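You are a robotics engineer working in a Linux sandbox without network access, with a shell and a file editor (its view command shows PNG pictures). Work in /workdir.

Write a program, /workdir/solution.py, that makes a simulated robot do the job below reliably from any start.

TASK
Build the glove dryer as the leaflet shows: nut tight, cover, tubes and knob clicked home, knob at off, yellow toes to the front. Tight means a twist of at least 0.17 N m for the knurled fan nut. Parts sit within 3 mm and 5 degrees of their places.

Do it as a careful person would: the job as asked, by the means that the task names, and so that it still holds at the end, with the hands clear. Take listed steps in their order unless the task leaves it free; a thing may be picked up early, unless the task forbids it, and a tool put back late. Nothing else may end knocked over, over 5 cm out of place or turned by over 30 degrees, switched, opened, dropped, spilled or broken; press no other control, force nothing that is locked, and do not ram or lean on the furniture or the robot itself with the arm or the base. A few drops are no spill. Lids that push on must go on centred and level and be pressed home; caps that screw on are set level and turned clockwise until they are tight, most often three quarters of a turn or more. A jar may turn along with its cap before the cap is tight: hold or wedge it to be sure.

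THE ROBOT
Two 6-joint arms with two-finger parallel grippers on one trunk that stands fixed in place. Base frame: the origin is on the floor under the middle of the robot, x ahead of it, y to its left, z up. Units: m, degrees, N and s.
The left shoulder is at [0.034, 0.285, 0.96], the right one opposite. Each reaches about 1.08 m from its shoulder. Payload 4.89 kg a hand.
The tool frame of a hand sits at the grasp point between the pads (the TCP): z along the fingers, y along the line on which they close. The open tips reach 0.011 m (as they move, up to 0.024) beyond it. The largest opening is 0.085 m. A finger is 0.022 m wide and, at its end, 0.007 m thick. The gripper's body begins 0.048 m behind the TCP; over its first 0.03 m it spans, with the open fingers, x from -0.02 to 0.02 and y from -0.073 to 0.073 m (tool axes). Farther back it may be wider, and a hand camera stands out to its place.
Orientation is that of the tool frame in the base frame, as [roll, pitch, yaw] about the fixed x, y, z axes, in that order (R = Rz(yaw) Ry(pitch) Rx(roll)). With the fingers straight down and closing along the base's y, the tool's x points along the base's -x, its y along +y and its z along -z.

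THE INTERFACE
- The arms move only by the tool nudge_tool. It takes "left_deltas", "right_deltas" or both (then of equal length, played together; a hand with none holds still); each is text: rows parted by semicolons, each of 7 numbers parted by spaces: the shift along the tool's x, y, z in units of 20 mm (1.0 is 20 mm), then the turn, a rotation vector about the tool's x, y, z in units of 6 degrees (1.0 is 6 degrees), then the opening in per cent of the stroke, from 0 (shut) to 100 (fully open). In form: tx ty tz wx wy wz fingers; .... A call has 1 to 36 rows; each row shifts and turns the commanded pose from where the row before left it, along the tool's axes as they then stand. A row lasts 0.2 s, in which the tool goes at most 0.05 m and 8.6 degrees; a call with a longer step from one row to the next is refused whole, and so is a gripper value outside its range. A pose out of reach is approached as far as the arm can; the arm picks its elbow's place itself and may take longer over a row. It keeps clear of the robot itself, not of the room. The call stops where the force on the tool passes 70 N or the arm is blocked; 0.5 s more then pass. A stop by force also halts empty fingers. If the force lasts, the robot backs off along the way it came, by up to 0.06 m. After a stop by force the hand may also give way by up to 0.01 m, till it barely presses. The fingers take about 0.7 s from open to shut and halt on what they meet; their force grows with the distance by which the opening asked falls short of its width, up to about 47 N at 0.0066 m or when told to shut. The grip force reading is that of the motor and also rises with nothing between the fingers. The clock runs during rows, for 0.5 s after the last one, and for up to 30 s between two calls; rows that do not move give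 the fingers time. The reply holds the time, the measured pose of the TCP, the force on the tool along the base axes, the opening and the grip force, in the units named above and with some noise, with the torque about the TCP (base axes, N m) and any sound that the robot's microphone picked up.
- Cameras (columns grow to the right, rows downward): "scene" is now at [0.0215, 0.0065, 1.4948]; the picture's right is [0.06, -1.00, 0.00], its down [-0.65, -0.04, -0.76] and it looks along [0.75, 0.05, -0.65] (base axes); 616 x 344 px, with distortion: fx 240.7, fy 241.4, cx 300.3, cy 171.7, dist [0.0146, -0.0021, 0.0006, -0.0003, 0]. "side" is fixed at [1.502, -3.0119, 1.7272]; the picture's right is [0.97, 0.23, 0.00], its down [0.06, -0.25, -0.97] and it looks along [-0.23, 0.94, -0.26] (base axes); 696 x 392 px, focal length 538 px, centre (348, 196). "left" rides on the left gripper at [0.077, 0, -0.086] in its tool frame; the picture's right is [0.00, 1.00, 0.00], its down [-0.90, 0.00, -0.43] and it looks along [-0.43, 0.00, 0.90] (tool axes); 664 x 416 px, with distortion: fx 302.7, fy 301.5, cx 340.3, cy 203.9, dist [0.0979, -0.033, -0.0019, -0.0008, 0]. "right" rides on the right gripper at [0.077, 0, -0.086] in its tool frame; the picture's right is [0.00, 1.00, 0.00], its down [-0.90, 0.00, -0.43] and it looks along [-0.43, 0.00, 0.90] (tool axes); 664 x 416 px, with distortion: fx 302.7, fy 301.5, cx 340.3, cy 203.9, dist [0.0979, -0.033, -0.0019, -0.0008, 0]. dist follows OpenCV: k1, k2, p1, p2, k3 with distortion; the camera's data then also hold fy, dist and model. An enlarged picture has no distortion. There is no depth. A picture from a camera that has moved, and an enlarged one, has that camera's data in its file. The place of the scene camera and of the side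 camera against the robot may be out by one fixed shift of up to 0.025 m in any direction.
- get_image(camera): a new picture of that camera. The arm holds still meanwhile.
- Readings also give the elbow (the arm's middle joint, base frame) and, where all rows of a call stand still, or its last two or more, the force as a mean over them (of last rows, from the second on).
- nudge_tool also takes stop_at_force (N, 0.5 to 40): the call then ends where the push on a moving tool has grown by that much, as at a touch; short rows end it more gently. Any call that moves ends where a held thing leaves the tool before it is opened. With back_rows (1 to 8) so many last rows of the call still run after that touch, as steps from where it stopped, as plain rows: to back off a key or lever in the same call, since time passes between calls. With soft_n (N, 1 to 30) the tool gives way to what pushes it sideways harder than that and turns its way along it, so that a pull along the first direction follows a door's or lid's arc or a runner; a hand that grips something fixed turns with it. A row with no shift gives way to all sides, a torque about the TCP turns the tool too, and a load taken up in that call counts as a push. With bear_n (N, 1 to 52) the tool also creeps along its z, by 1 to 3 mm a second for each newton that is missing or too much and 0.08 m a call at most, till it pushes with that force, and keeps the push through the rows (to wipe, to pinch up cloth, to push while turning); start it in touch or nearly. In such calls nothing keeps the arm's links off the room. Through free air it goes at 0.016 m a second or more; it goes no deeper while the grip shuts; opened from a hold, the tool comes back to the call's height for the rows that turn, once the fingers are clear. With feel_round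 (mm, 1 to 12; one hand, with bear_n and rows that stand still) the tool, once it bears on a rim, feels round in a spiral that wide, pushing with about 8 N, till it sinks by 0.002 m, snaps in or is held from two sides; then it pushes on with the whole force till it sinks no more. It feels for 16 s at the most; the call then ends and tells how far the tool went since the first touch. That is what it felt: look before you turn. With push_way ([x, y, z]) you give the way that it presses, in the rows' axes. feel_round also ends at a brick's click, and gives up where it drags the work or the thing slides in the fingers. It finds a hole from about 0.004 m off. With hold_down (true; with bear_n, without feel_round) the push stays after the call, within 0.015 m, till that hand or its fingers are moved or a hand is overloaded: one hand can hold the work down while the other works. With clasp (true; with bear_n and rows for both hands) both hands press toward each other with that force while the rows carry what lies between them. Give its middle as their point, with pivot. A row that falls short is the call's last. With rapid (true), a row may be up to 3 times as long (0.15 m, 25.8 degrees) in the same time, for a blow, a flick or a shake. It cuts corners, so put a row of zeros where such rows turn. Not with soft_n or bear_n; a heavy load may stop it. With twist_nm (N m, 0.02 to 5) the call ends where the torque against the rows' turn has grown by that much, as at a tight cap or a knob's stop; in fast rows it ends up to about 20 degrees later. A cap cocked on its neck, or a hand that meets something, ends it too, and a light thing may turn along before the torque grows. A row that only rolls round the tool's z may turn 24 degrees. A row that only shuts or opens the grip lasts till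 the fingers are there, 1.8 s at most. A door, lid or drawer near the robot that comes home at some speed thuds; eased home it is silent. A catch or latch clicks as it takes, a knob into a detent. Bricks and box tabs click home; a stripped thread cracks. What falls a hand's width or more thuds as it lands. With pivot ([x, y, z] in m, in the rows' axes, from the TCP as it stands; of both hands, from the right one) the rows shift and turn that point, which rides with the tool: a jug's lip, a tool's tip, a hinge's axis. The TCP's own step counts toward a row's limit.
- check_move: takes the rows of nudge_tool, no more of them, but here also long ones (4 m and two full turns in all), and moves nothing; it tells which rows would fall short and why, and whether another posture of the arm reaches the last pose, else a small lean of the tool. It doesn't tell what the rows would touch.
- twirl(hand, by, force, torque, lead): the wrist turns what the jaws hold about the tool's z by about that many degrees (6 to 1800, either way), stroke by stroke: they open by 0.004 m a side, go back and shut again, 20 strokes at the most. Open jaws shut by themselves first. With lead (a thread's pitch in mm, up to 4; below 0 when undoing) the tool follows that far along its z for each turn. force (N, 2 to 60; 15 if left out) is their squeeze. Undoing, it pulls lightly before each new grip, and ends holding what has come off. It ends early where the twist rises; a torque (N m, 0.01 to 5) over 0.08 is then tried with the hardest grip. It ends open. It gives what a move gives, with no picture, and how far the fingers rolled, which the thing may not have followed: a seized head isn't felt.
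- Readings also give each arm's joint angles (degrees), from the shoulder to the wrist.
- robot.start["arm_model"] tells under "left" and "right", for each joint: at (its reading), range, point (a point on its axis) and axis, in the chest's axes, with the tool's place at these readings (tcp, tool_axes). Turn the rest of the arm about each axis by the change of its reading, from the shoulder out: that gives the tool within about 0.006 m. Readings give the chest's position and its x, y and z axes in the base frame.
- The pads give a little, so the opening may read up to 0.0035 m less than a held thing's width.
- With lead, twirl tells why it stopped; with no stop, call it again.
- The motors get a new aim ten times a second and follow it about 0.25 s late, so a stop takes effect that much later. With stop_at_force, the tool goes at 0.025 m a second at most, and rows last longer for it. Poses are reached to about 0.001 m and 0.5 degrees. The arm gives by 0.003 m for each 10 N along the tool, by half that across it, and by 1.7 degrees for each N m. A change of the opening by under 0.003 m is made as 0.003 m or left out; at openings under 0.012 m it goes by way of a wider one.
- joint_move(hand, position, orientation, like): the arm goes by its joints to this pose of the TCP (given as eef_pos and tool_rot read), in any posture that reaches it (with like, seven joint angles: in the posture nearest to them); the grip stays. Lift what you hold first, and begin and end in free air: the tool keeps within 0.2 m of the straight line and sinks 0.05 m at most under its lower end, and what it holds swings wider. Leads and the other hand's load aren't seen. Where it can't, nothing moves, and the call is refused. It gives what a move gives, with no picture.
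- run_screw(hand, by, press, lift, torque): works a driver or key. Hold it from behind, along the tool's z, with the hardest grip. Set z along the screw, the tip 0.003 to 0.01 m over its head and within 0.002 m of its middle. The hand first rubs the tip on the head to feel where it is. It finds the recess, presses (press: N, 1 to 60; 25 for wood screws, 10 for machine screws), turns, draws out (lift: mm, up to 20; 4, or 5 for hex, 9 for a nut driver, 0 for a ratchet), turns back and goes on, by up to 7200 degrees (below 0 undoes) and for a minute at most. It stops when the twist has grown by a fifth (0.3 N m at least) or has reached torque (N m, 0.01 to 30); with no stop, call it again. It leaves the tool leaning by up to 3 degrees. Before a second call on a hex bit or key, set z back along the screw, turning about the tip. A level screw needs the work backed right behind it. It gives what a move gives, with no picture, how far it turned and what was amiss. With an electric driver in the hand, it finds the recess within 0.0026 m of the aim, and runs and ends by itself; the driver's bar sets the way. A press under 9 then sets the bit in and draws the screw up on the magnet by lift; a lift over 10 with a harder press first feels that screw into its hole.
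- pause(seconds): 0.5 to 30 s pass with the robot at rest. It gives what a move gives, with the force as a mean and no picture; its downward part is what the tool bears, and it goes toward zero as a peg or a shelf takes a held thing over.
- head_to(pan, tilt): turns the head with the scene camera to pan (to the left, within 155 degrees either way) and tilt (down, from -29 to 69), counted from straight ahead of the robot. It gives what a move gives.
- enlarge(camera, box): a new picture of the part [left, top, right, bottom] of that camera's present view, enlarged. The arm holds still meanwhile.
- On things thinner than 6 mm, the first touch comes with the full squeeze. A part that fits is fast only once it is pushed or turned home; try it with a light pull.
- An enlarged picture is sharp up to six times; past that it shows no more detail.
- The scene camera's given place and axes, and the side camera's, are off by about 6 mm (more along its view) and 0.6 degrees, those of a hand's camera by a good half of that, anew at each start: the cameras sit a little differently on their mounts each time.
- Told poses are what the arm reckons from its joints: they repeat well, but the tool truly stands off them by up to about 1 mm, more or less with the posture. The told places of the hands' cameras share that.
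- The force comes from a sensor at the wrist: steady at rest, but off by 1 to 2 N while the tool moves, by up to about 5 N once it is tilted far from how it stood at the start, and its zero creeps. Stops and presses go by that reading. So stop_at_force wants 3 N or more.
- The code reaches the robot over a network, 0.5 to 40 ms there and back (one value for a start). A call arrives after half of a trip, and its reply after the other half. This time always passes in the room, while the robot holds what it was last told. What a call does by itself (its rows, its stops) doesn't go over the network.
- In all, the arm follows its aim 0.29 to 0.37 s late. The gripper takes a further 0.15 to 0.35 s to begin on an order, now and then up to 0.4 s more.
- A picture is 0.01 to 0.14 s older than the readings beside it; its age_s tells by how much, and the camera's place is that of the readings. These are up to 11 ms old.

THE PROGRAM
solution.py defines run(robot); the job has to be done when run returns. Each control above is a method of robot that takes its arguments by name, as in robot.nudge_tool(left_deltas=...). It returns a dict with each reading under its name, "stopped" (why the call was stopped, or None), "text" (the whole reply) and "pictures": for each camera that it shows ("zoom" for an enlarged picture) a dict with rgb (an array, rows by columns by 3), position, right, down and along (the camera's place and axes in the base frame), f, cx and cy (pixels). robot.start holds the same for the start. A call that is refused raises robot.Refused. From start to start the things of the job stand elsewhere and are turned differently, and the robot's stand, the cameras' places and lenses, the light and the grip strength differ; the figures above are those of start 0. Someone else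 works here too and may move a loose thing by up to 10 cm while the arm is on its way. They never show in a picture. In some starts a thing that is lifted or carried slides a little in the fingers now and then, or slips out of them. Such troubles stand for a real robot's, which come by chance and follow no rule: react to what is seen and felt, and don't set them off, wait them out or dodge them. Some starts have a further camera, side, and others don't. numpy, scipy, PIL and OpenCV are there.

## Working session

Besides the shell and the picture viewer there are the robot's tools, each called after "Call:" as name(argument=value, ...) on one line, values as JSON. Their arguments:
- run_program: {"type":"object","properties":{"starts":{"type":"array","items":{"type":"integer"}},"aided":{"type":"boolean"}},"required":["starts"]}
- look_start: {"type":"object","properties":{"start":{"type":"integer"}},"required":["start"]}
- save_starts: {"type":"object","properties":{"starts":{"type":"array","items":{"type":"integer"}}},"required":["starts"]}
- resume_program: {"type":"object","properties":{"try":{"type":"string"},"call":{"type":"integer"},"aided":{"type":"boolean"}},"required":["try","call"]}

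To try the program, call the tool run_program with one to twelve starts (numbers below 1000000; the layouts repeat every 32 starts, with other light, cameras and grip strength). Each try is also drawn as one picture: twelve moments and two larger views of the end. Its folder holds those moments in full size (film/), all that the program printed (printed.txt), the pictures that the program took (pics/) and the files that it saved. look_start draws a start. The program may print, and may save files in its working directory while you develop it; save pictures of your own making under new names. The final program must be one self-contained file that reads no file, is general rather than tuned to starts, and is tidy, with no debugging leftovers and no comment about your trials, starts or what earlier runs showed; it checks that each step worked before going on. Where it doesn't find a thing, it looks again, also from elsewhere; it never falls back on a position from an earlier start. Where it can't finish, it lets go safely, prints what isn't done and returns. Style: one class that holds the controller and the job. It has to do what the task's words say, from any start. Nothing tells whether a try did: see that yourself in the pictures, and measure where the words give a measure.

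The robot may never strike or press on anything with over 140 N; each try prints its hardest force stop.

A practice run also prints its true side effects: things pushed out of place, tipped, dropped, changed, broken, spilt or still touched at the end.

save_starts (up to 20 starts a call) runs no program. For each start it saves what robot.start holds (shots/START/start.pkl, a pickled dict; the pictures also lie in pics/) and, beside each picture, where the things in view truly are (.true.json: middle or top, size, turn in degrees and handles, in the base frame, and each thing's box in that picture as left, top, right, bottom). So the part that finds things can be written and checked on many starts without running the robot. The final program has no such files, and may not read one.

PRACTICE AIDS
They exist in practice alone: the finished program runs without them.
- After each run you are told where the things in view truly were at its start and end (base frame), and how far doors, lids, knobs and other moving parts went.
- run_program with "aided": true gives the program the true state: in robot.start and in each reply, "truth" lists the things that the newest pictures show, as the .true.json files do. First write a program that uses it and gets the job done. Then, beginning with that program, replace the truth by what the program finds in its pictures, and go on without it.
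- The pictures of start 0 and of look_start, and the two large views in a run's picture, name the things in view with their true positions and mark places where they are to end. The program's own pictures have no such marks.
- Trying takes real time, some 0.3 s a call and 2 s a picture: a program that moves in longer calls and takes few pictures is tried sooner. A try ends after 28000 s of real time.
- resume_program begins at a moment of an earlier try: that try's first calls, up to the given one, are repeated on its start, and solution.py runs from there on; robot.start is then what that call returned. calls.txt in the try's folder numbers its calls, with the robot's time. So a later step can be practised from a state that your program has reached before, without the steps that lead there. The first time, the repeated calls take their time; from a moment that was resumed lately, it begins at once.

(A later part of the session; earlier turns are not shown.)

```bash
cd /workdir && ls && ls dev src && cat dev/mk.sh && cat dev/sum.sh && wc -l src/*.py
```

```text
__pycache__
dev
old
pics
runs
shots
solution.py
src
start0
dev:
cal.pkl
e1.py
e2.py
e3.py
e4.py
e5.py
e6.py
e7.py
e8.py
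ed.py
ev.sh
falls.py
fitdims.py
fitpads.py
fitparts.py
hook.py
lg.sh
lib0.py
lib1.py
mk.sh
px.pkl
rect.py
scene128.pkl
scene129.pkl
scene130.pkl
scene132.pkl
scene133.pkl
scene135.pkl
scene142.pkl
scene146.pkl
scene147.pkl
scene157.pkl
scores.py
seats.py
seats2.py
shape.py
sheet.py
src_020
sum.sh
t_far.py
t_find.py
t_hand.py
t_hand2.py
t_job.py
t_map.py
t_plan.py
t_route.py
t_see.py
t_survey.py
table128.pkl
table129.pkl
table130.pkl
table132.pkl
table133.pkl
table135.pkl
table142.pkl
table146.pkl
table147.pkl
table157.pkl
vis.py

src:
a_geom.py
b_mesh.py
c_parts.py
d_find.py
e_plan.py
f_job.py
#!/bin/bash
# mk.sh       -> solution.py with the logging hook;   mk.sh final -> the plain program
cd /workdir; if [ "$1" = final ]; then cat src/[a-f]_*.py > solution.py; else cat src/[a-f]_*.py dev/hook.py $1 > solution.py; fi
python3 -m py_compile solution.py && wc -l solution.py
#!/bin/bash
# sum.sh RUN : one-glance summary of each start of a run
for d in /workdir/runs/$1_start*; do echo "== ${d##*start} $(grep -h '^END' $d/log.txt | cut -d' ' -f2-) moves $(grep -c '^next_move' $d/log.txt) seatfail $(grep -c 'SEAT.*False miss' $d/log.txt) adjust $(grep -c '^ *adjust(' $d/log.txt) presshome $(grep -c '^ *press_home(' $d/log.txt) feel $(grep -c feel_round $d/log.txt) blocked $(grep -c "was blocked" $d/log.txt) thud $(grep -c 'heard.*thud' $d/log.txt)"; done
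   146 src/a_geom.py
   218 src/b_mesh.py
   226 src/c_parts.py
   425 src/d_find.py
   326 src/e_plan.py
   731 src/f_job.py
  2072 total
```

```bash
cd /workdir
dev/mk.sh && cat dev/hook.py
```

```text
2194 solution.py


# ===== development hook (not part of the final program) =====
import builtins, glob, os, pickle, sys, time, traceback
np.set_printoptions(suppress=True,linewidth=200,precision=4)
_log=open('log.txt','a',buffering=1); os.makedirs('v',exist_ok=True)
_S=Record(n=0,calls=0,job=None,truth=None,depth=0,last=None,tf=None)
MAX_SWEEPS=7; RESUME=None; DROPS={}; STOP_AFTER=None
def log(*a): builtins.print('  '*_S.depth+' '.join(str(x) for x in a),file=_log)
def print(*a): log('PRINT',*a); builtins.print('t=%.0f'%(_S.job.readings['t'] if _S.job else 0),*a)
_NAMES={'glove dryer base':'base','knurled fan nut':'fan nut','air filter':'filter','fan cover':'cover','timer knob':'knob','scent cartridge':'cartridge','seal collar':'collar','short air tube':'short tube','long air tube':'long tube'}
def _vs(kind,pose):
    if not _S.truth: return ''
    c=apply(pose,[kind.mesh.centre])[0]; m=[t for t in _S.truth if _NAMES.get(t['name'],t['name'])==kind.name and 'centre' in t]
    if not m: return 'truth-'
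    t=min(m,key=lambda t:norm(c-t['centre'])); d=(c-t['centre'])*1e3
    return 'truth-' if norm(d)>70 else 'est-true %s yaw %.1f'%(d.round(1),wrap(heading(pose[:3,0])-t.get('yaw',0),kind.period or 1e-3))
def _fmt(x):
    if isinstance(x,np.ndarray) and x.shape==(4,4): return '<%.4f %.4f %.4f l%.0f h%.0f>'%(*x[:3,3],lean(x),heading(x[:3,0]))
    if isinstance(x,Record):
        if hasattr(x,'grip') and hasattr(x,'end'): return 'MOVE(%s %s %s tool%s w%.0f -> %s tool%s cost %.1f %s)'%(x.part.kind.name,x.hand,_fmt(x.start),_fmt(x.start@x.grip.pose),x.grip.width*1e3,_fmt(x.end),_fmt(x.end@x.grip.pose),x.cost,'site' if x.place else 'table')
        if hasattr(x,'support'): return 'fit(sup %.2f match %.2f seen %d vals %s%s)'%(x.support,getattr(x,'match',0),x.seen,(x.values[:7]*[1e3,1e3,1e3,1,1,1,100]).round(1),' beside %.1f above %.1f lean %.1f turned %.1f'%(x.beside*1e3,x.above*1e3,x.leans,x.turned) if hasattr(x,'beside') else '')
        if hasattr(x,'kind'): return '[%s %s]'%(x.kind.name,_fmt(x.pose))
        if hasattr(x,'pyramid'): return 'view%d'%x.n
        if hasattr(x,'vias'): return 'route(room %.0f cost %.2f %s)'%(x.room*1e3,x.cost,' '.join(map(_fmt,x.vias)))
        return getattr(x,'name','R')
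    if isinstance(x,(list,tuple)): return '[%s]'%' '.join(map(_fmt,x)) if len(x)<4 else '[%d]'%len(x)
    if isinstance(x,float): return '%.4g'%x
    return '.' if isinstance(x,np.ndarray) else str(x)
_make_view=make_view
def make_view(picture,hand,tool,opening):
    v=_make_view(picture,hand,tool,opening); v.n=_S.n; _S.n+=1; j=_S.job
    p={k:picture[k] for k in ('position','right','down','along','f','cx','cy')}
    p.update(jpg=cv2.imencode('.jpg',np.ascontiguousarray(picture['rgb']),[cv2.IMWRITE_JPEG_QUALITY,97,cv2.IMWRITE_JPEG_SAMPLING_FACTOR,cv2.IMWRITE_JPEG_SAMPLING_FACTOR_444])[1],hand=hand,tool=tool,width=opening,truth=_S.truth,mounts=j.mounts,base=j.base,filled=[p.filled for p in j.places],call=_S.calls,
             load=j.load and (j.load.kind.name,j.load.pose),parts=[(q.kind.name,q.pose) for q in j.parts])
    pickle.dump(p,open('v/%03d.pkl'%v.n,'wb')); return v
_call=GloveDryer.call
def call(self,control,**k):
    t=self.readings['t']; _S.calls+=1
    try: r=_call(self,control,**k)
    except Exception as e: log('#%d'%_S.calls,control,'RAISED',repr(e)[:300]); raise
    if r.get('truth'): _S.truth=r['truth']
    if control=='enlarge': return r
    hs=[h for h in HANDS if h+'_deltas' in k or k.get('hand')==h]; o={a:(round(b,1) if isinstance(b,float) else b) for a,b in k.items() if not a.endswith('deltas') and a not in('hand','push_way')}
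    heard=[l for l in r['text'].splitlines() if l.startswith('heard')]
    log('#%d t%.0f'%(_S.calls,r['t']),'' if control=='nudge_tool' else control,' '.join('%s%s %s w%.1f/%.1f g%.0f F%s'%(h[0].upper(),k.get(h+'_deltas','').count(';')+1,_fmt(self.tool(h)),self.width(h)*1e3,self.opening[h]*1e3,r[h+'_grasp_force'],np.round(r[h+'_contact_force']).astype(int)) for h in hs),o or '',('STOP '+r['stopped'][:150]) if r['stopped'] else '',*heard)
    return r
GloveDryer.call=call
def _dump(j):
    if _S.last is not j.table: _S.tf=os.path.abspath('v/table%04d.pkl'%_S.calls); pickle.dump(j.table,open(_S.tf,'wb')); _S.last=j.table
    pickle.dump(dict(base=j.base,tablefile=os.path.basename(_S.tf),flags=[(p.filled,p.fast,p.checked) for p in j.places],filled=[p.filled for p in j.places],parts=[(q.kind.name,q.pose) for q in j.parts],extra=[(q.wobble,q.lift) for q in j.parts],mounts=j.mounts,aim=j.aim,opening=j.opening,sweeps=j.sweeps,n=_S.n),open('v/state%04d.pkl'%_S.calls,'wb'))
def _wrap(owner,name,enter=True,skip=0):
    f=getattr(owner,name,None) if owner else globals().get(name)
    if not f: return
    def g(*a,**k):
        d=name+'('+', '.join(map(_fmt,a[skip:]))+')'; t=time.process_time()
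        if name=='next_move':
            _dump(a[0])
            if STOP_AFTER is not None and sum(p.checked for p in a[0].places)>=STOP_AFTER: raise Stuck('DEV: stop')
        if enter: log(d); _S.depth+=1
        try: r=f(*a,**k)
        finally:
            if enter: _S.depth-=1
        dt=time.process_time()-t
        if not enter: log(d,'=',_fmt(r),'cpu %.1f'%dt if dt>1 else '')
        if name=='look_at_part': log('  now',_fmt(a[2]),_vs(a[2].kind,a[2].pose))
        if name=='find_in_hand': log('  ',_fmt(r.pose),'moved',(untwist(inverse(a[1])@r.pose)*[1e3,1e3,1e3,1,1,1]).round(1),_vs(a[0],r.pose))
        if name=='trim_to_mark': log('  MARK',a[1].n,'%.1f'%wrap(heading(r[:3,0])-heading(a[0][:3,0])),_vs(KNOB,r))
        if name=='find_at_place': log('  AT',a[0].kind.name,[v.n for v in a[2]],_vs(a[0].kind,r.pose))
        if name=='calibrate': log('  mounts',[(untwist(m)*[1e3,1e3,1e3,1,1,1]).round(1) for m in r[1].values()])
        if name=='take_stock' and a[0].base is not None:
            j=a[0]; log('base',_fmt(j.base),_vs(BASE,j.base),'parts',len(j.parts),'of',len(j.open_places())); [log('  ',_fmt(p),'%.2f'%getattr(p,'score',0),_vs(p.kind,p.pose)) for p in j.parts]
        return r
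    if owner: setattr(owner,name,g)
    else: globals()[name]=g
for _n in 'survey take_stock park pick bring_over let_go set_down install insert tighten press_home adjust secure free_hands look_at_part withdraw slide_dryer'.split(): _wrap(GloveDryer,_n,True,1)
_wrap(GloveDryer,'next_move',False,1)
for _n in 'find_in_hand find_at_place plan_route calibrate trim_to_mark'.split(): _wrap(None,_n,False,9)
_locate=locate
def locate(*a,**k):
    r=_locate(*a,**k); n=sys._getframe(1).f_code.co_name
    if n in('look_at_part','refit_base'): log('see' if n[0]=='l' else 'base',_fmt(a[2]),_fmt(r),_vs(BASE,r.pose) if n[0]=='r' else '')
    return r
_best_fit=best_fit
def best_fit(*a,**k):
    r=_best_fit(*a,**k)
    if sys._getframe(1).f_code.co_name=='look_at_part': log('see',_fmt(a[2]),_fmt(r))
    return r
_sweep=GloveDryer.sweep
def sweep(self):
    if self.sweeps>=MAX_SWEEPS: raise Stuck('DEV: enough sweeps')
    return _sweep(self)
GloveDryer.sweep=sweep
_insert=GloveDryer.insert
def insert(self,place,goal):
    r=_insert(self,place,goal); log('SEAT',place.kind.name,r,'miss',((self.tool(self.load.hand)-goal)[:3,3]*1e3).round(1),'tilt %.0f'%(180-lean(goal)),'fast',place.fast); return r
GloveDryer.insert=insert
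_bring=GloveDryer.bring_over
def bring_over(self,end,height):
    n=self.load.kind.name
    if DROPS.get(n):
        share=DROPS[n].pop(0)
        if share:
            hand=self.load.hand; goal=end@inverse(self.load.pose); goal=raised(hand,goal,goal[2,3]+height)
            rt=plan_route(self.scene(),hand,self.aim[hand],goal,self.opening[hand],outer_points(self.load.kind,self.load.pose)); vs=rt.vias or [self.aim[hand],goal]
            self.move({hand:vs[0]}); self.move({hand:blend(hand,vs[0],vs[1],np.array([share]))[0]}); log('DEV DROP',n); self.set_fingers(hand,self.width(hand)+.006); self.mind_load()
    return _bring(self,end,height)
GloveDryer.bring_over=bring_over
def _resume(j,robot):
    run,c=RESUME; d=pickle.load(open('/workdir/runs/%s/v/state%04d.pkl'%(run,c),'rb')); K={p.kind.name:p.kind for p in j.places}
    j.table=pickle.load(open('/workdir/runs/%s/v/%s'%(run,d['tablefile']),'rb')); j.base,j.mounts,j.aim,j.opening,j.sweeps=(d[k] for k in('base','mounts','aim','opening','sweeps'))
    for p,f in zip(j.places,d['flags']): p.filled,p.fast,p.checked=f
    j.set_filled(j.places[0],j.places[0].filled); j.parts=[loose(K[n],p,*e) for (n,p),e in zip(d['parts'],d['extra'])]; j.up_to_date=True; _S.calls=c; _S.n=d['n']
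    robot.start['pictures']={h:{'rgb':np.zeros((416,664,3))} for h in HANDS}
def run(robot):
    j=_S.job=GloveDryer(robot); _S.truth=robot.start.get('truth'); t=time.time()
    try:
        if RESUME: _resume(j,robot)
        j.build()
    except Exception: log(traceback.format_exc()); builtins.print(traceback.format_exc()[-600:])
    import resource
    log('END t %.0f calls %d views %d cpu %.0f real %.0f MB %.0f'%(j.readings['t'],_S.calls,_S.n,time.process_time(),time.time()-t,resource.getrusage(0).ru_maxrss/1024))
```

```bash
cd /workdir && cat src/f_job.py | head -400
```

```text
# --------------------------------------------------------------------------------------
# The controller and the job
# --------------------------------------------------------------------------------------

# Stations of the left hand (x, y, yaw, tilt) for looking over the table; the right one mirrors them.
SURVEY = [(0.50, 0.14, -15, 0), (0.66, 0.14, 20, 0), (0.78, 0.14, -20, 5), (0.83, 0.16, 0, 22),
          (0.83, 0.38, -20, 18), (0.74, 0.40, 20, 0), (0.62, 0.40, -25, 0), (0.48, 0.38, 15, 0)]
SURVEY_HEIGHT = 1.12
PARKED = shift(0.42, -0.45, SURVEY_HEIGHT) @ hand_down()
THREAD_LENGTH, NUT_TORQUE = 5.4 * MM, 0.26
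SIDEWAYS_GIVE = 0.25 * MM
PACE, CARRYING_PACE = 0.045, 0.025


class Setback(Exception):
    """Something went wrong that another try may put right."""


class Lost(Setback):
    """A thing is not where it was believed to be."""


class Stuck(Exception):
    """The job cannot be finished."""


class GloveDryer:
    """Builds the glove dryer with two arms and their hand cameras."""

    def __init__(self, robot):
        self.robot = robot
        self.readings = robot.start
        self.aim = {hand: self.tool(hand) for hand in HANDS}
        self.opening = {hand: STROKE for hand in HANDS}
        self.steps = leaflet_steps()
        self.places = [place for step in self.steps for place in step]
        self.mounts = self.base = self.table = self.load = self.worked_on = None
        self.built = BASE.mesh
        self.parts, self.doubted = [], []
        self.sweeps, self.up_to_date = 0, False
        self.cover = next(place for place in self.places if place.kind is COVER)
        self.slides = [np.zeros(3)]

    # ----- What stands where -----------------------------------------------------------

    def open_places(self):
        return [place for place in self.places if not place.filled]

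    def dryer(self, filled=(), empty=None):
        """The base with what is built onto it; its lumps take further places as filled, or one as empty."""
        lumps = lumps_at(self.base, BASE.lumps)
        for place in [place for place in self.places if place.filled and place is not empty] + list(filled):
            lumps += lumps_at(self.base @ place.pose, place.kind.lumps)
        return Record(pose=self.base, mesh=self.built, lumps=lumps)

    def scene(self, *without, **places):
        """What stands on the table, leaving out some loose parts."""
        lumps = self.dryer(**places).lumps
        for part in self.parts:
            if not any(part is other for other in without):
                lumps += lumps_at(part.pose, part.kind.lumps)
        return Record(table=self.table, lumps=lumps)

    def forget(self, part):
        self.parts = [other for other in self.parts if other is not part]

    def set_filled(self, place, filled):
        place.filled = filled
        self.built = solid(BASE.mesh.skin, *(moved(other.pose, other.kind.mesh.skin) for other in self.places if other.filled))

    # ----- The arms --------------------------------------------------------------------

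    def call(self, control, **arguments):
        try:
            reply = getattr(self.robot, control)(**arguments)
        except self.robot.Refused as refusal:
            raise Setback(f"the robot refuses: {refusal}") from None
        if "left_eef_pos" in reply:
            self.readings = reply
        if self.worked_on and any(line.startswith("heard") and "snap" in line for line in reply["text"].splitlines()):
            self.worked_on.fast = True
        return reply

    def tool(self, hand):
        pose = shift(*self.readings[hand + "_eef_pos"])
        pose[:3, :3] = Rotation.from_euler("xyz", self.readings[hand + "_tool_rot"], degrees=True).as_matrix()
        return pose

    def width(self, hand):
        return self.readings[hand + "_grip_width"]

    def force(self, hand):
        return np.array(self.readings[hand + "_contact_force"])

    def nudge(self, rows, **options):
        """Play rows of shifts (m) and turns (degrees) for one hand or both; tells why they were stopped."""
        for hand, steps in rows.items():
            table = np.c_[np.array(steps) / ([0.02] * 3 + [6] * 3), np.full(len(steps), 100 * self.opening[hand] / STROKE)]
            options[hand + "_deltas"] = ";".join(" ".join(f"{value:.5f}" for value in row) for row in table)
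        return self.call("nudge_tool", **options)["stopped"] or ""

    def rows_to(self, goals, pace):
        count = max(1, int(max(norm((goal - self.aim[hand])[:3, 3]) for hand, goal in goals.items()) / pace))
        while True:
            paths = {hand: blend(hand, self.aim[hand], goal, np.linspace(0, 1, count + 1)) for hand, goal in goals.items()}
            rows = {hand: np.array([untwist(step) for step in inverse(path[:-1]) @ path[1:]]) for hand, path in paths.items()}
            excess = max(max(norm(steps[:, :3]).max() / pace, norm(steps[:, 3:]).max() / 8.2) for steps in rows.values())
            if excess <= 1:
                return rows
            count = max(count + 1, int(count * excess))

    def move(self, goals, pace=PACE, guard=None):
        """Move straight to the goals, by pace metres a row. With a guard (N), tells whether a touch ended it."""
        for _ in range(4):
            rows, stop = self.rows_to(goals, pace), ""
            for first in range(0, len(next(iter(rows.values()))), 36):
                stop = stop or self.nudge({hand: steps[first:first + 36] for hand, steps in rows.items()},
                                          **({"stop_at_force": guard} if guard else {}))
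            misses = {hand: untwist(inverse(goal) @ self.tool(hand)) for hand, goal in goals.items()}
            astray = any(norm(miss[:3]) > 2 * MM or norm(miss[3:]) > 1.5 for miss in misses.values())
            for hand, goal in goals.items():
                self.aim[hand] = self.tool(hand) if stop or astray else goal @ twist(0.3 * misses[hand])
            self.mind_load()
            if "left the tool" in stop:
                continue
            if stop and not guard:
                raise Lost("the arm met something")
            if stop or not astray or (guard and abs(self.force(hand)[2]) > guard / 2):
                return bool(stop) or astray
        if any(norm(miss[:3]) > 6 * MM for miss in misses.values()):
            raise Setback("the arm does not get to where it is sent")
        return False

    def mind_load(self):
        """Notice a load that has left the fingers. A soft one may hardly be felt, so the camera has the last word."""
        load = self.load
        if not load or (self.width(load.hand) > 4 * MM and self.readings[load.hand + "_grasp_force"] > 0.6):
            return
        if self.width(load.hand) > 4 * MM:
            view = self.look(load.hand)
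            result = find_in_hand(load.kind, view.tool @ load.pose, view)
            if result.match > 0.4 or result.score > 0.25:
                return
        self.load = None
        raise Lost(f"the {load.kind.name} slipped out of the fingers")

    def set_fingers(self, hand, opening):
        self.opening[hand] = opening
        for _ in range(3):
            if not self.nudge({hand: np.zeros((3, 6))}):
                return
            self.aim[hand] = self.tool(hand)

    def bear(self, hand, force, aside=(0, 0), rows=5, **options):
        """Press straight down with this force, wherever the tool points, shifting so far to the side."""
        to_tool, steps = self.tool(hand)[:3, :3].T, np.zeros((rows, 6))
        steps[0, :3] = to_tool @ [*aside, 0]
        stop = self.nudge({hand: steps}, bear_n=force, push_way=(to_tool @ -UP).tolist(), **options)
        self.aim[hand] = self.tool(hand)
        if "on something outside" in stop:
            raise Setback("the arm met something")

    def press(self, hand, most, at_rest):
        """Press harder and harder, up to that force or a click, giving way to the side; then ease off."""
        for force in np.linspace(most, 0, 1 + int(np.ceil(most / 8)))[-2::-1]:
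            if not self.worked_on.fast:
                self.bear(hand, float(force), np.clip(self.force(hand) - at_rest, -6, 6)[:2] * SIDEWAYS_GIVE)
        if most > 8:
            self.bear(hand, 3, rows=6)

    def pull_to(self, hand, goal):
        """Move gently to a pose; tells whether the hand and its load came free."""
        for _ in range(3):
            if not self.move({hand: goal}, 3.5 * MM, guard=8):
                return True
            if self.force(hand)[2] < -7:
                break
        return False

    def travel(self, hand, goal, guard=None):
        """Go to a pose by a route that keeps the arm and its load clear of everything known."""
        cargo, pace = (outer_points(self.load.kind, self.load.pose), CARRYING_PACE) if self.load else ([], PACE)
        route = plan_route(self.scene(), hand, self.aim[hand], goal, self.opening[hand], cargo)
        if route.room < -2 * MM:
            raise Setback("there is no free way for the arm")
        for pose in route.vias:
            if not np.allclose(pose, self.aim[hand], atol=4 * MM) and not np.allclose(pose, goal):
                self.move({hand: pose}, pace)
        return self.move({hand: goal}, pace, guard)

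    def park(self, hand):
        parked = as_right_arm(hand, PARKED)
        if norm((self.aim[hand] - parked)[:3, 3]) > 0.1:
            self.travel(hand, parked)

    def make_way_for(self, hand):
        self.park(HANDS[1 - HANDS.index(hand)])

    # ----- Looking ---------------------------------------------------------------------

    def look(self, hand, box=(0, 0, 1, 1)):
        """A view through a hand's camera, free of distortion; box is in shares of the whole picture."""
        size = self.robot.start["pictures"][hand]["rgb"].shape[1::-1]
        reply = self.call("enlarge", camera=hand, box=np.rint(np.tile(size, 2) * box).astype(int).tolist())
        view = make_view(reply["pictures"]["zoom"], hand, self.tool(hand), self.width(hand))
        if self.mounts:
            view.pose = view.told @ self.mounts[hand]
        return view

    def look_at_mark(self, view, pose):
        """A much enlarged view of the mark on the knob, which this view shows at that pose."""
        middle = np.clip(project(view, apply(inverse(view.pose) @ pose, [KNOB_MARK.centre]))[0] / view.size, 0.1, 0.9)
        return self.look(view.hand, np.r_[middle - 0.1, middle + 0.1])

    def look_at_place(self, hand, place):
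        place.views = [self.look(hand)]
        place.close_up = self.look_at_mark(place.views[0], self.base @ place.pose) if place.kind is KNOB else None

    def sweep(self):
        """Views of the whole table. Each sweep takes them from somewhat other places than the last."""
        if self.table:
            for hand in HANDS:
                self.park(hand)
        aside, swing = [(0, 0), (0.04, 14), (-0.03, -14)][self.sweeps % 3]
        self.sweeps += 1
        self.opening, views = {hand: STROKE for hand in HANDS}, []
        for x, y, yaw, tilt in SURVEY:
            station = raised("left", shift(x, y + aside, SURVEY_HEIGHT) @ hand_down(yaw + swing, tilt), 0)
            self.move({"left": station, "right": as_right_arm("left", station)})
            views += [self.look(hand, box) for hand in HANDS for box in ((0, 0, 0.6, 0.6), (0.4, 0, 1, 0.6))]
        return views

    def survey(self):
        """Find the base, every part that is not yet built in, and the free room on the table."""
        for _ in range(3):
            if self.take_stock(self.sweep()):
                break
        if not self.mounts:
            raise Stuck("the dryer's base is nowhere to be seen")
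        self.up_to_date = True

    def take_stock(self, views):
        """Tells whether these views show everything that is needed."""
        if not self.refit_base(views):
            base = find_base(views, self.built)
            if not base:
                return False
            self.base = base.pose
        if not self.mounts:
            self.table = map_table(views, self.base[2, 3], self.dryer().lumps, None)
            base_views, pad_views = (left + right for left, right in zip(*map(self.view_base, HANDS)))
            self.base, self.mounts = calibrate(base_views + best_views(views, BASE.mesh, self.base, 8), pad_views, self.base)
            for view in views:
                view.pose = view.told @ self.mounts[view.hand]
        self.parts = find_parts(views, self.open_places(), self.dryer(), self.parts, self.doubted, self.sweeps > 1)
        self.table = map_table(views, self.base[2, 3], self.scene().lumps, self.table)
        for place in self.places:
            if place.filled and not place.checked:
                place.views, place.close_up = best_views(views, place.kind.mesh, self.base @ place.pose, 6), None
        return len(self.parts) == len(self.open_places())

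    def view_base(self, hand):
        """Views of the base from well above the parts, with the camera turned several ways, and views of the pads."""
        self.make_way_for(hand)
        middle = self.base[:3, 3] + [0, 0, 0.07]
        ahead = heading(middle - shoulder_of(hand))
        views, pad_views = [], []
        for swing, steepest, roll in ((0, 10, -60), (-30, 30, 0), (25, 48, 20), (0, 10, 70)):
            for tilt in range(steepest, 70, 5):
                camera = shift(*middle) @ hand_down(ahead + swing, tilt) @ turn("z", 90 + roll) @ shift(0, 0, -0.33)
                pose = camera @ turn("x", -14) @ inverse(CAMERA_MOUNT)
                if (pose[2, 3] > self.base[2, 3] + 0.21 and solve_arm(hand, pose)[1]
                        and not plan_route(self.scene(), hand, self.aim[hand], pose, STROKE, []).vias):
                    self.move({hand: pose})
                    views.append(self.look(hand, (0.22, 0.02, 0.81, 0.61)))
                    if len(pad_views) < 2:
                        pad_views.append(self.look(hand, (0.21, 0.4, 0.81, 1)))
                    break
        return views, pad_views or [self.look(hand, (0.21, 0.4, 0.81, 1))]

    def refit_base(self, views, hiding=()):
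        """Correct the base's pose; tells whether that agrees with the views. A single one need not show the base."""
        if self.base is None:
            return False
        views = best_views(views, BASE.mesh, self.base, 8) if len(views) > 1 else views
        for spread, steps in (([2, 2, 0, 0, 0, 0.5, 0], (2, 1, 1)), ([15, 15, 0, 0, 0, 4, 0], (8, 8, 4, 4, 2, 1))):
            result = locate(self.built, self.base, views, spread, steps, hiding, count=500)
            if result.seen <= 30:
                return len(views) == 1
            if result.support > 0.33:
                self.base = result.pose
                return True
        return False

    def look_at_part(self, hand, part):
        """Correct a loose part's pose from close by."""
        views = [self.look(hand)]
        pose = turn_to_mark(part.pose, views) if part.kind is KNOB else part.pose
        for starts in ([pose], nearby(pose)):
            result = best_fit(part.kind.mesh, starts, views, doubt_about(part), hiding=[(self.built, self.base)])
            if result.score > 0.42:
                break
        if result.score < 0.3 and result.support < 0.45:
            self.forget(part)
            self.doubted.append(part)
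            raise Lost(f"the {part.kind.name} is not where it was seen")
        part.pose = result.pose
        if part.kind is KNOB and lean(part.pose) < 10:
            part.pose = trim_to_mark(part.pose, self.look_at_mark(views[0], part.pose), [(self.built, self.base)])

    # ----- Handling one part -------------------------------------------------------------

    def stand_off(self, hand, grip, pose):
        """Bring the open hand to where it views a part, ready for that grip."""
        self.make_way_for(hand)
        self.opening[hand] = grip.opening
        self.travel(hand, raised(hand, pose @ grip.pose @ shift(0, 0, -grip.back), 0))

    def close_on(self, hand, grip, part_kind, pose):
        """Go in from the stand-off and take hold of a part."""
        goal = pose @ grip.pose
        self.move({hand: goal @ shift(0, 0, -grip.clear)})
        if self.move({hand: goal}, 5 * MM, guard=6) and norm((self.tool(hand) - goal)[:3, 3]) > 2.5 * MM:
            raise Lost(f"the fingers met something at the {part_kind.name}")
        for _ in range(3):
            self.set_fingers(hand, grip.squeeze)
            if grip.width - 6 * MM < self.width(hand) < max(grip.width, grip.opening - PLAY) + 3 * MM:
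                break
            self.set_fingers(hand, grip.opening)
        else:
            raise Lost(f"the fingers did not close on the {part_kind.name} as they should")
        miss = (inverse(self.tool(hand)) @ goal)[:3, 3]
        self.load = Record(kind=part_kind, hand=hand, grip=grip, origin=pose,
                           pose=shift(miss[0], 0, miss[2]) @ inverse(grip.pose))

    def pick(self, move):
        hand, grip, part = move.hand, move.grip, move.part
        part.pose = move.start
        self.stand_off(hand, grip, part.pose)
        self.look_at_part(hand, part)
        goal = part.pose @ grip.pose
        if (norm(untwist(inverse(self.aim[hand]) @ goal)[3:]) > 20
                or np.isinf(tool_costs(self.scene(part), hand, goal[None], [grip], part.lift, 2.5 * MM)[0])):
            raise Setback(f"the {part.kind.name} lies otherwise than it seemed")
        self.close_on(hand, grip, part.kind, part.pose)
        self.forget(part)
        if not self.pull_to(hand, shift(0, 0, part.lift) @ goal):
            for place in self.open_places():
                if place.kind is part.kind and norm((self.base @ place.pose - part.pose)[:2, 3]) < 6 * MM:
                    self.set_filled(place, True)
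                    place.fast = self.tighten(hand) if part.kind is NUT else bool(part.kind.presses)
            self.let_go()
            raise Lost(f"the {part.kind.name} does not come free")

    def bring_over(self, end, height):
        """Carry the load to that height over the pose end, and see there how it sits in the fingers."""
        load = self.load
        goal = end @ inverse(load.pose)
        self.travel(load.hand, raised(load.hand, goal, goal[2, 3] + height))
        view = self.look(load.hand)
        result = find_in_hand(load.kind, view.tool @ load.pose, view)
        load.seen = result.score > 0.25 or result.match > 0.8
        if result.score > 0.3:
            load.pose = inverse(view.tool) @ result.pose
        return view

    def present_grip(self):
        return fitted(Record(pose=inverse(self.load.pose), opening=self.load.grip.opening), self.load.kind.mesh)

    def tool_for(self, end, lift):
        """The tool's pose that puts the load, as it now sits in the fingers, at this pose or a like one; or None."""
        load, grip = self.load, self.present_grip()
        for as_it_is in (True, False):
            costs, spins = grip_costs(self.scene(), load.hand, load.kind, [grip], end[None], lift, as_it_is)
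            if np.isfinite(costs[0, 0]):
                return end @ load.kind.spins[spins[0, 0]] @ grip.pose
        return None

    def let_go(self):
        """Open the fingers and draw back to the stand-off. Returns the pose at which the load is left."""
        hand, grip, self.load = self.load.hand, self.present_grip(), None
        tool = self.tool(hand)
        self.set_fingers(hand, grip.opening)
        self.aim[hand], stand_off = self.tool(hand), tool @ shift(0, 0, -grip.back)
        if not np.allclose(raised(hand, stand_off, 0), stand_off):
            self.move({hand: tool @ shift(0, 0, -grip.clear)}, 0.012)
        self.move({hand: raised(hand, stand_off, 0)}, 0.012)
        return tool @ inverse(grip.pose)

    def set_down(self, end):
        """Put the load on the table, to take it anew from there."""
        load, hand, part_kind = self.load, self.load.hand, self.load.kind
        self.bring_over(end, 0.045)
        goal = self.tool_for(end, 0.008)
        if goal is None:
            goal, load.pose, load.seen = end @ load.grip.pose, inverse(load.grip.pose), False
        end = goal @ load.pose
        if not (self.travel(hand, shift(0, 0, 0.008) @ goal, guard=6) or self.move({hand: shift(0, 0, -0.004) @ goal}, 1.2 * MM, guard=3.5)
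```

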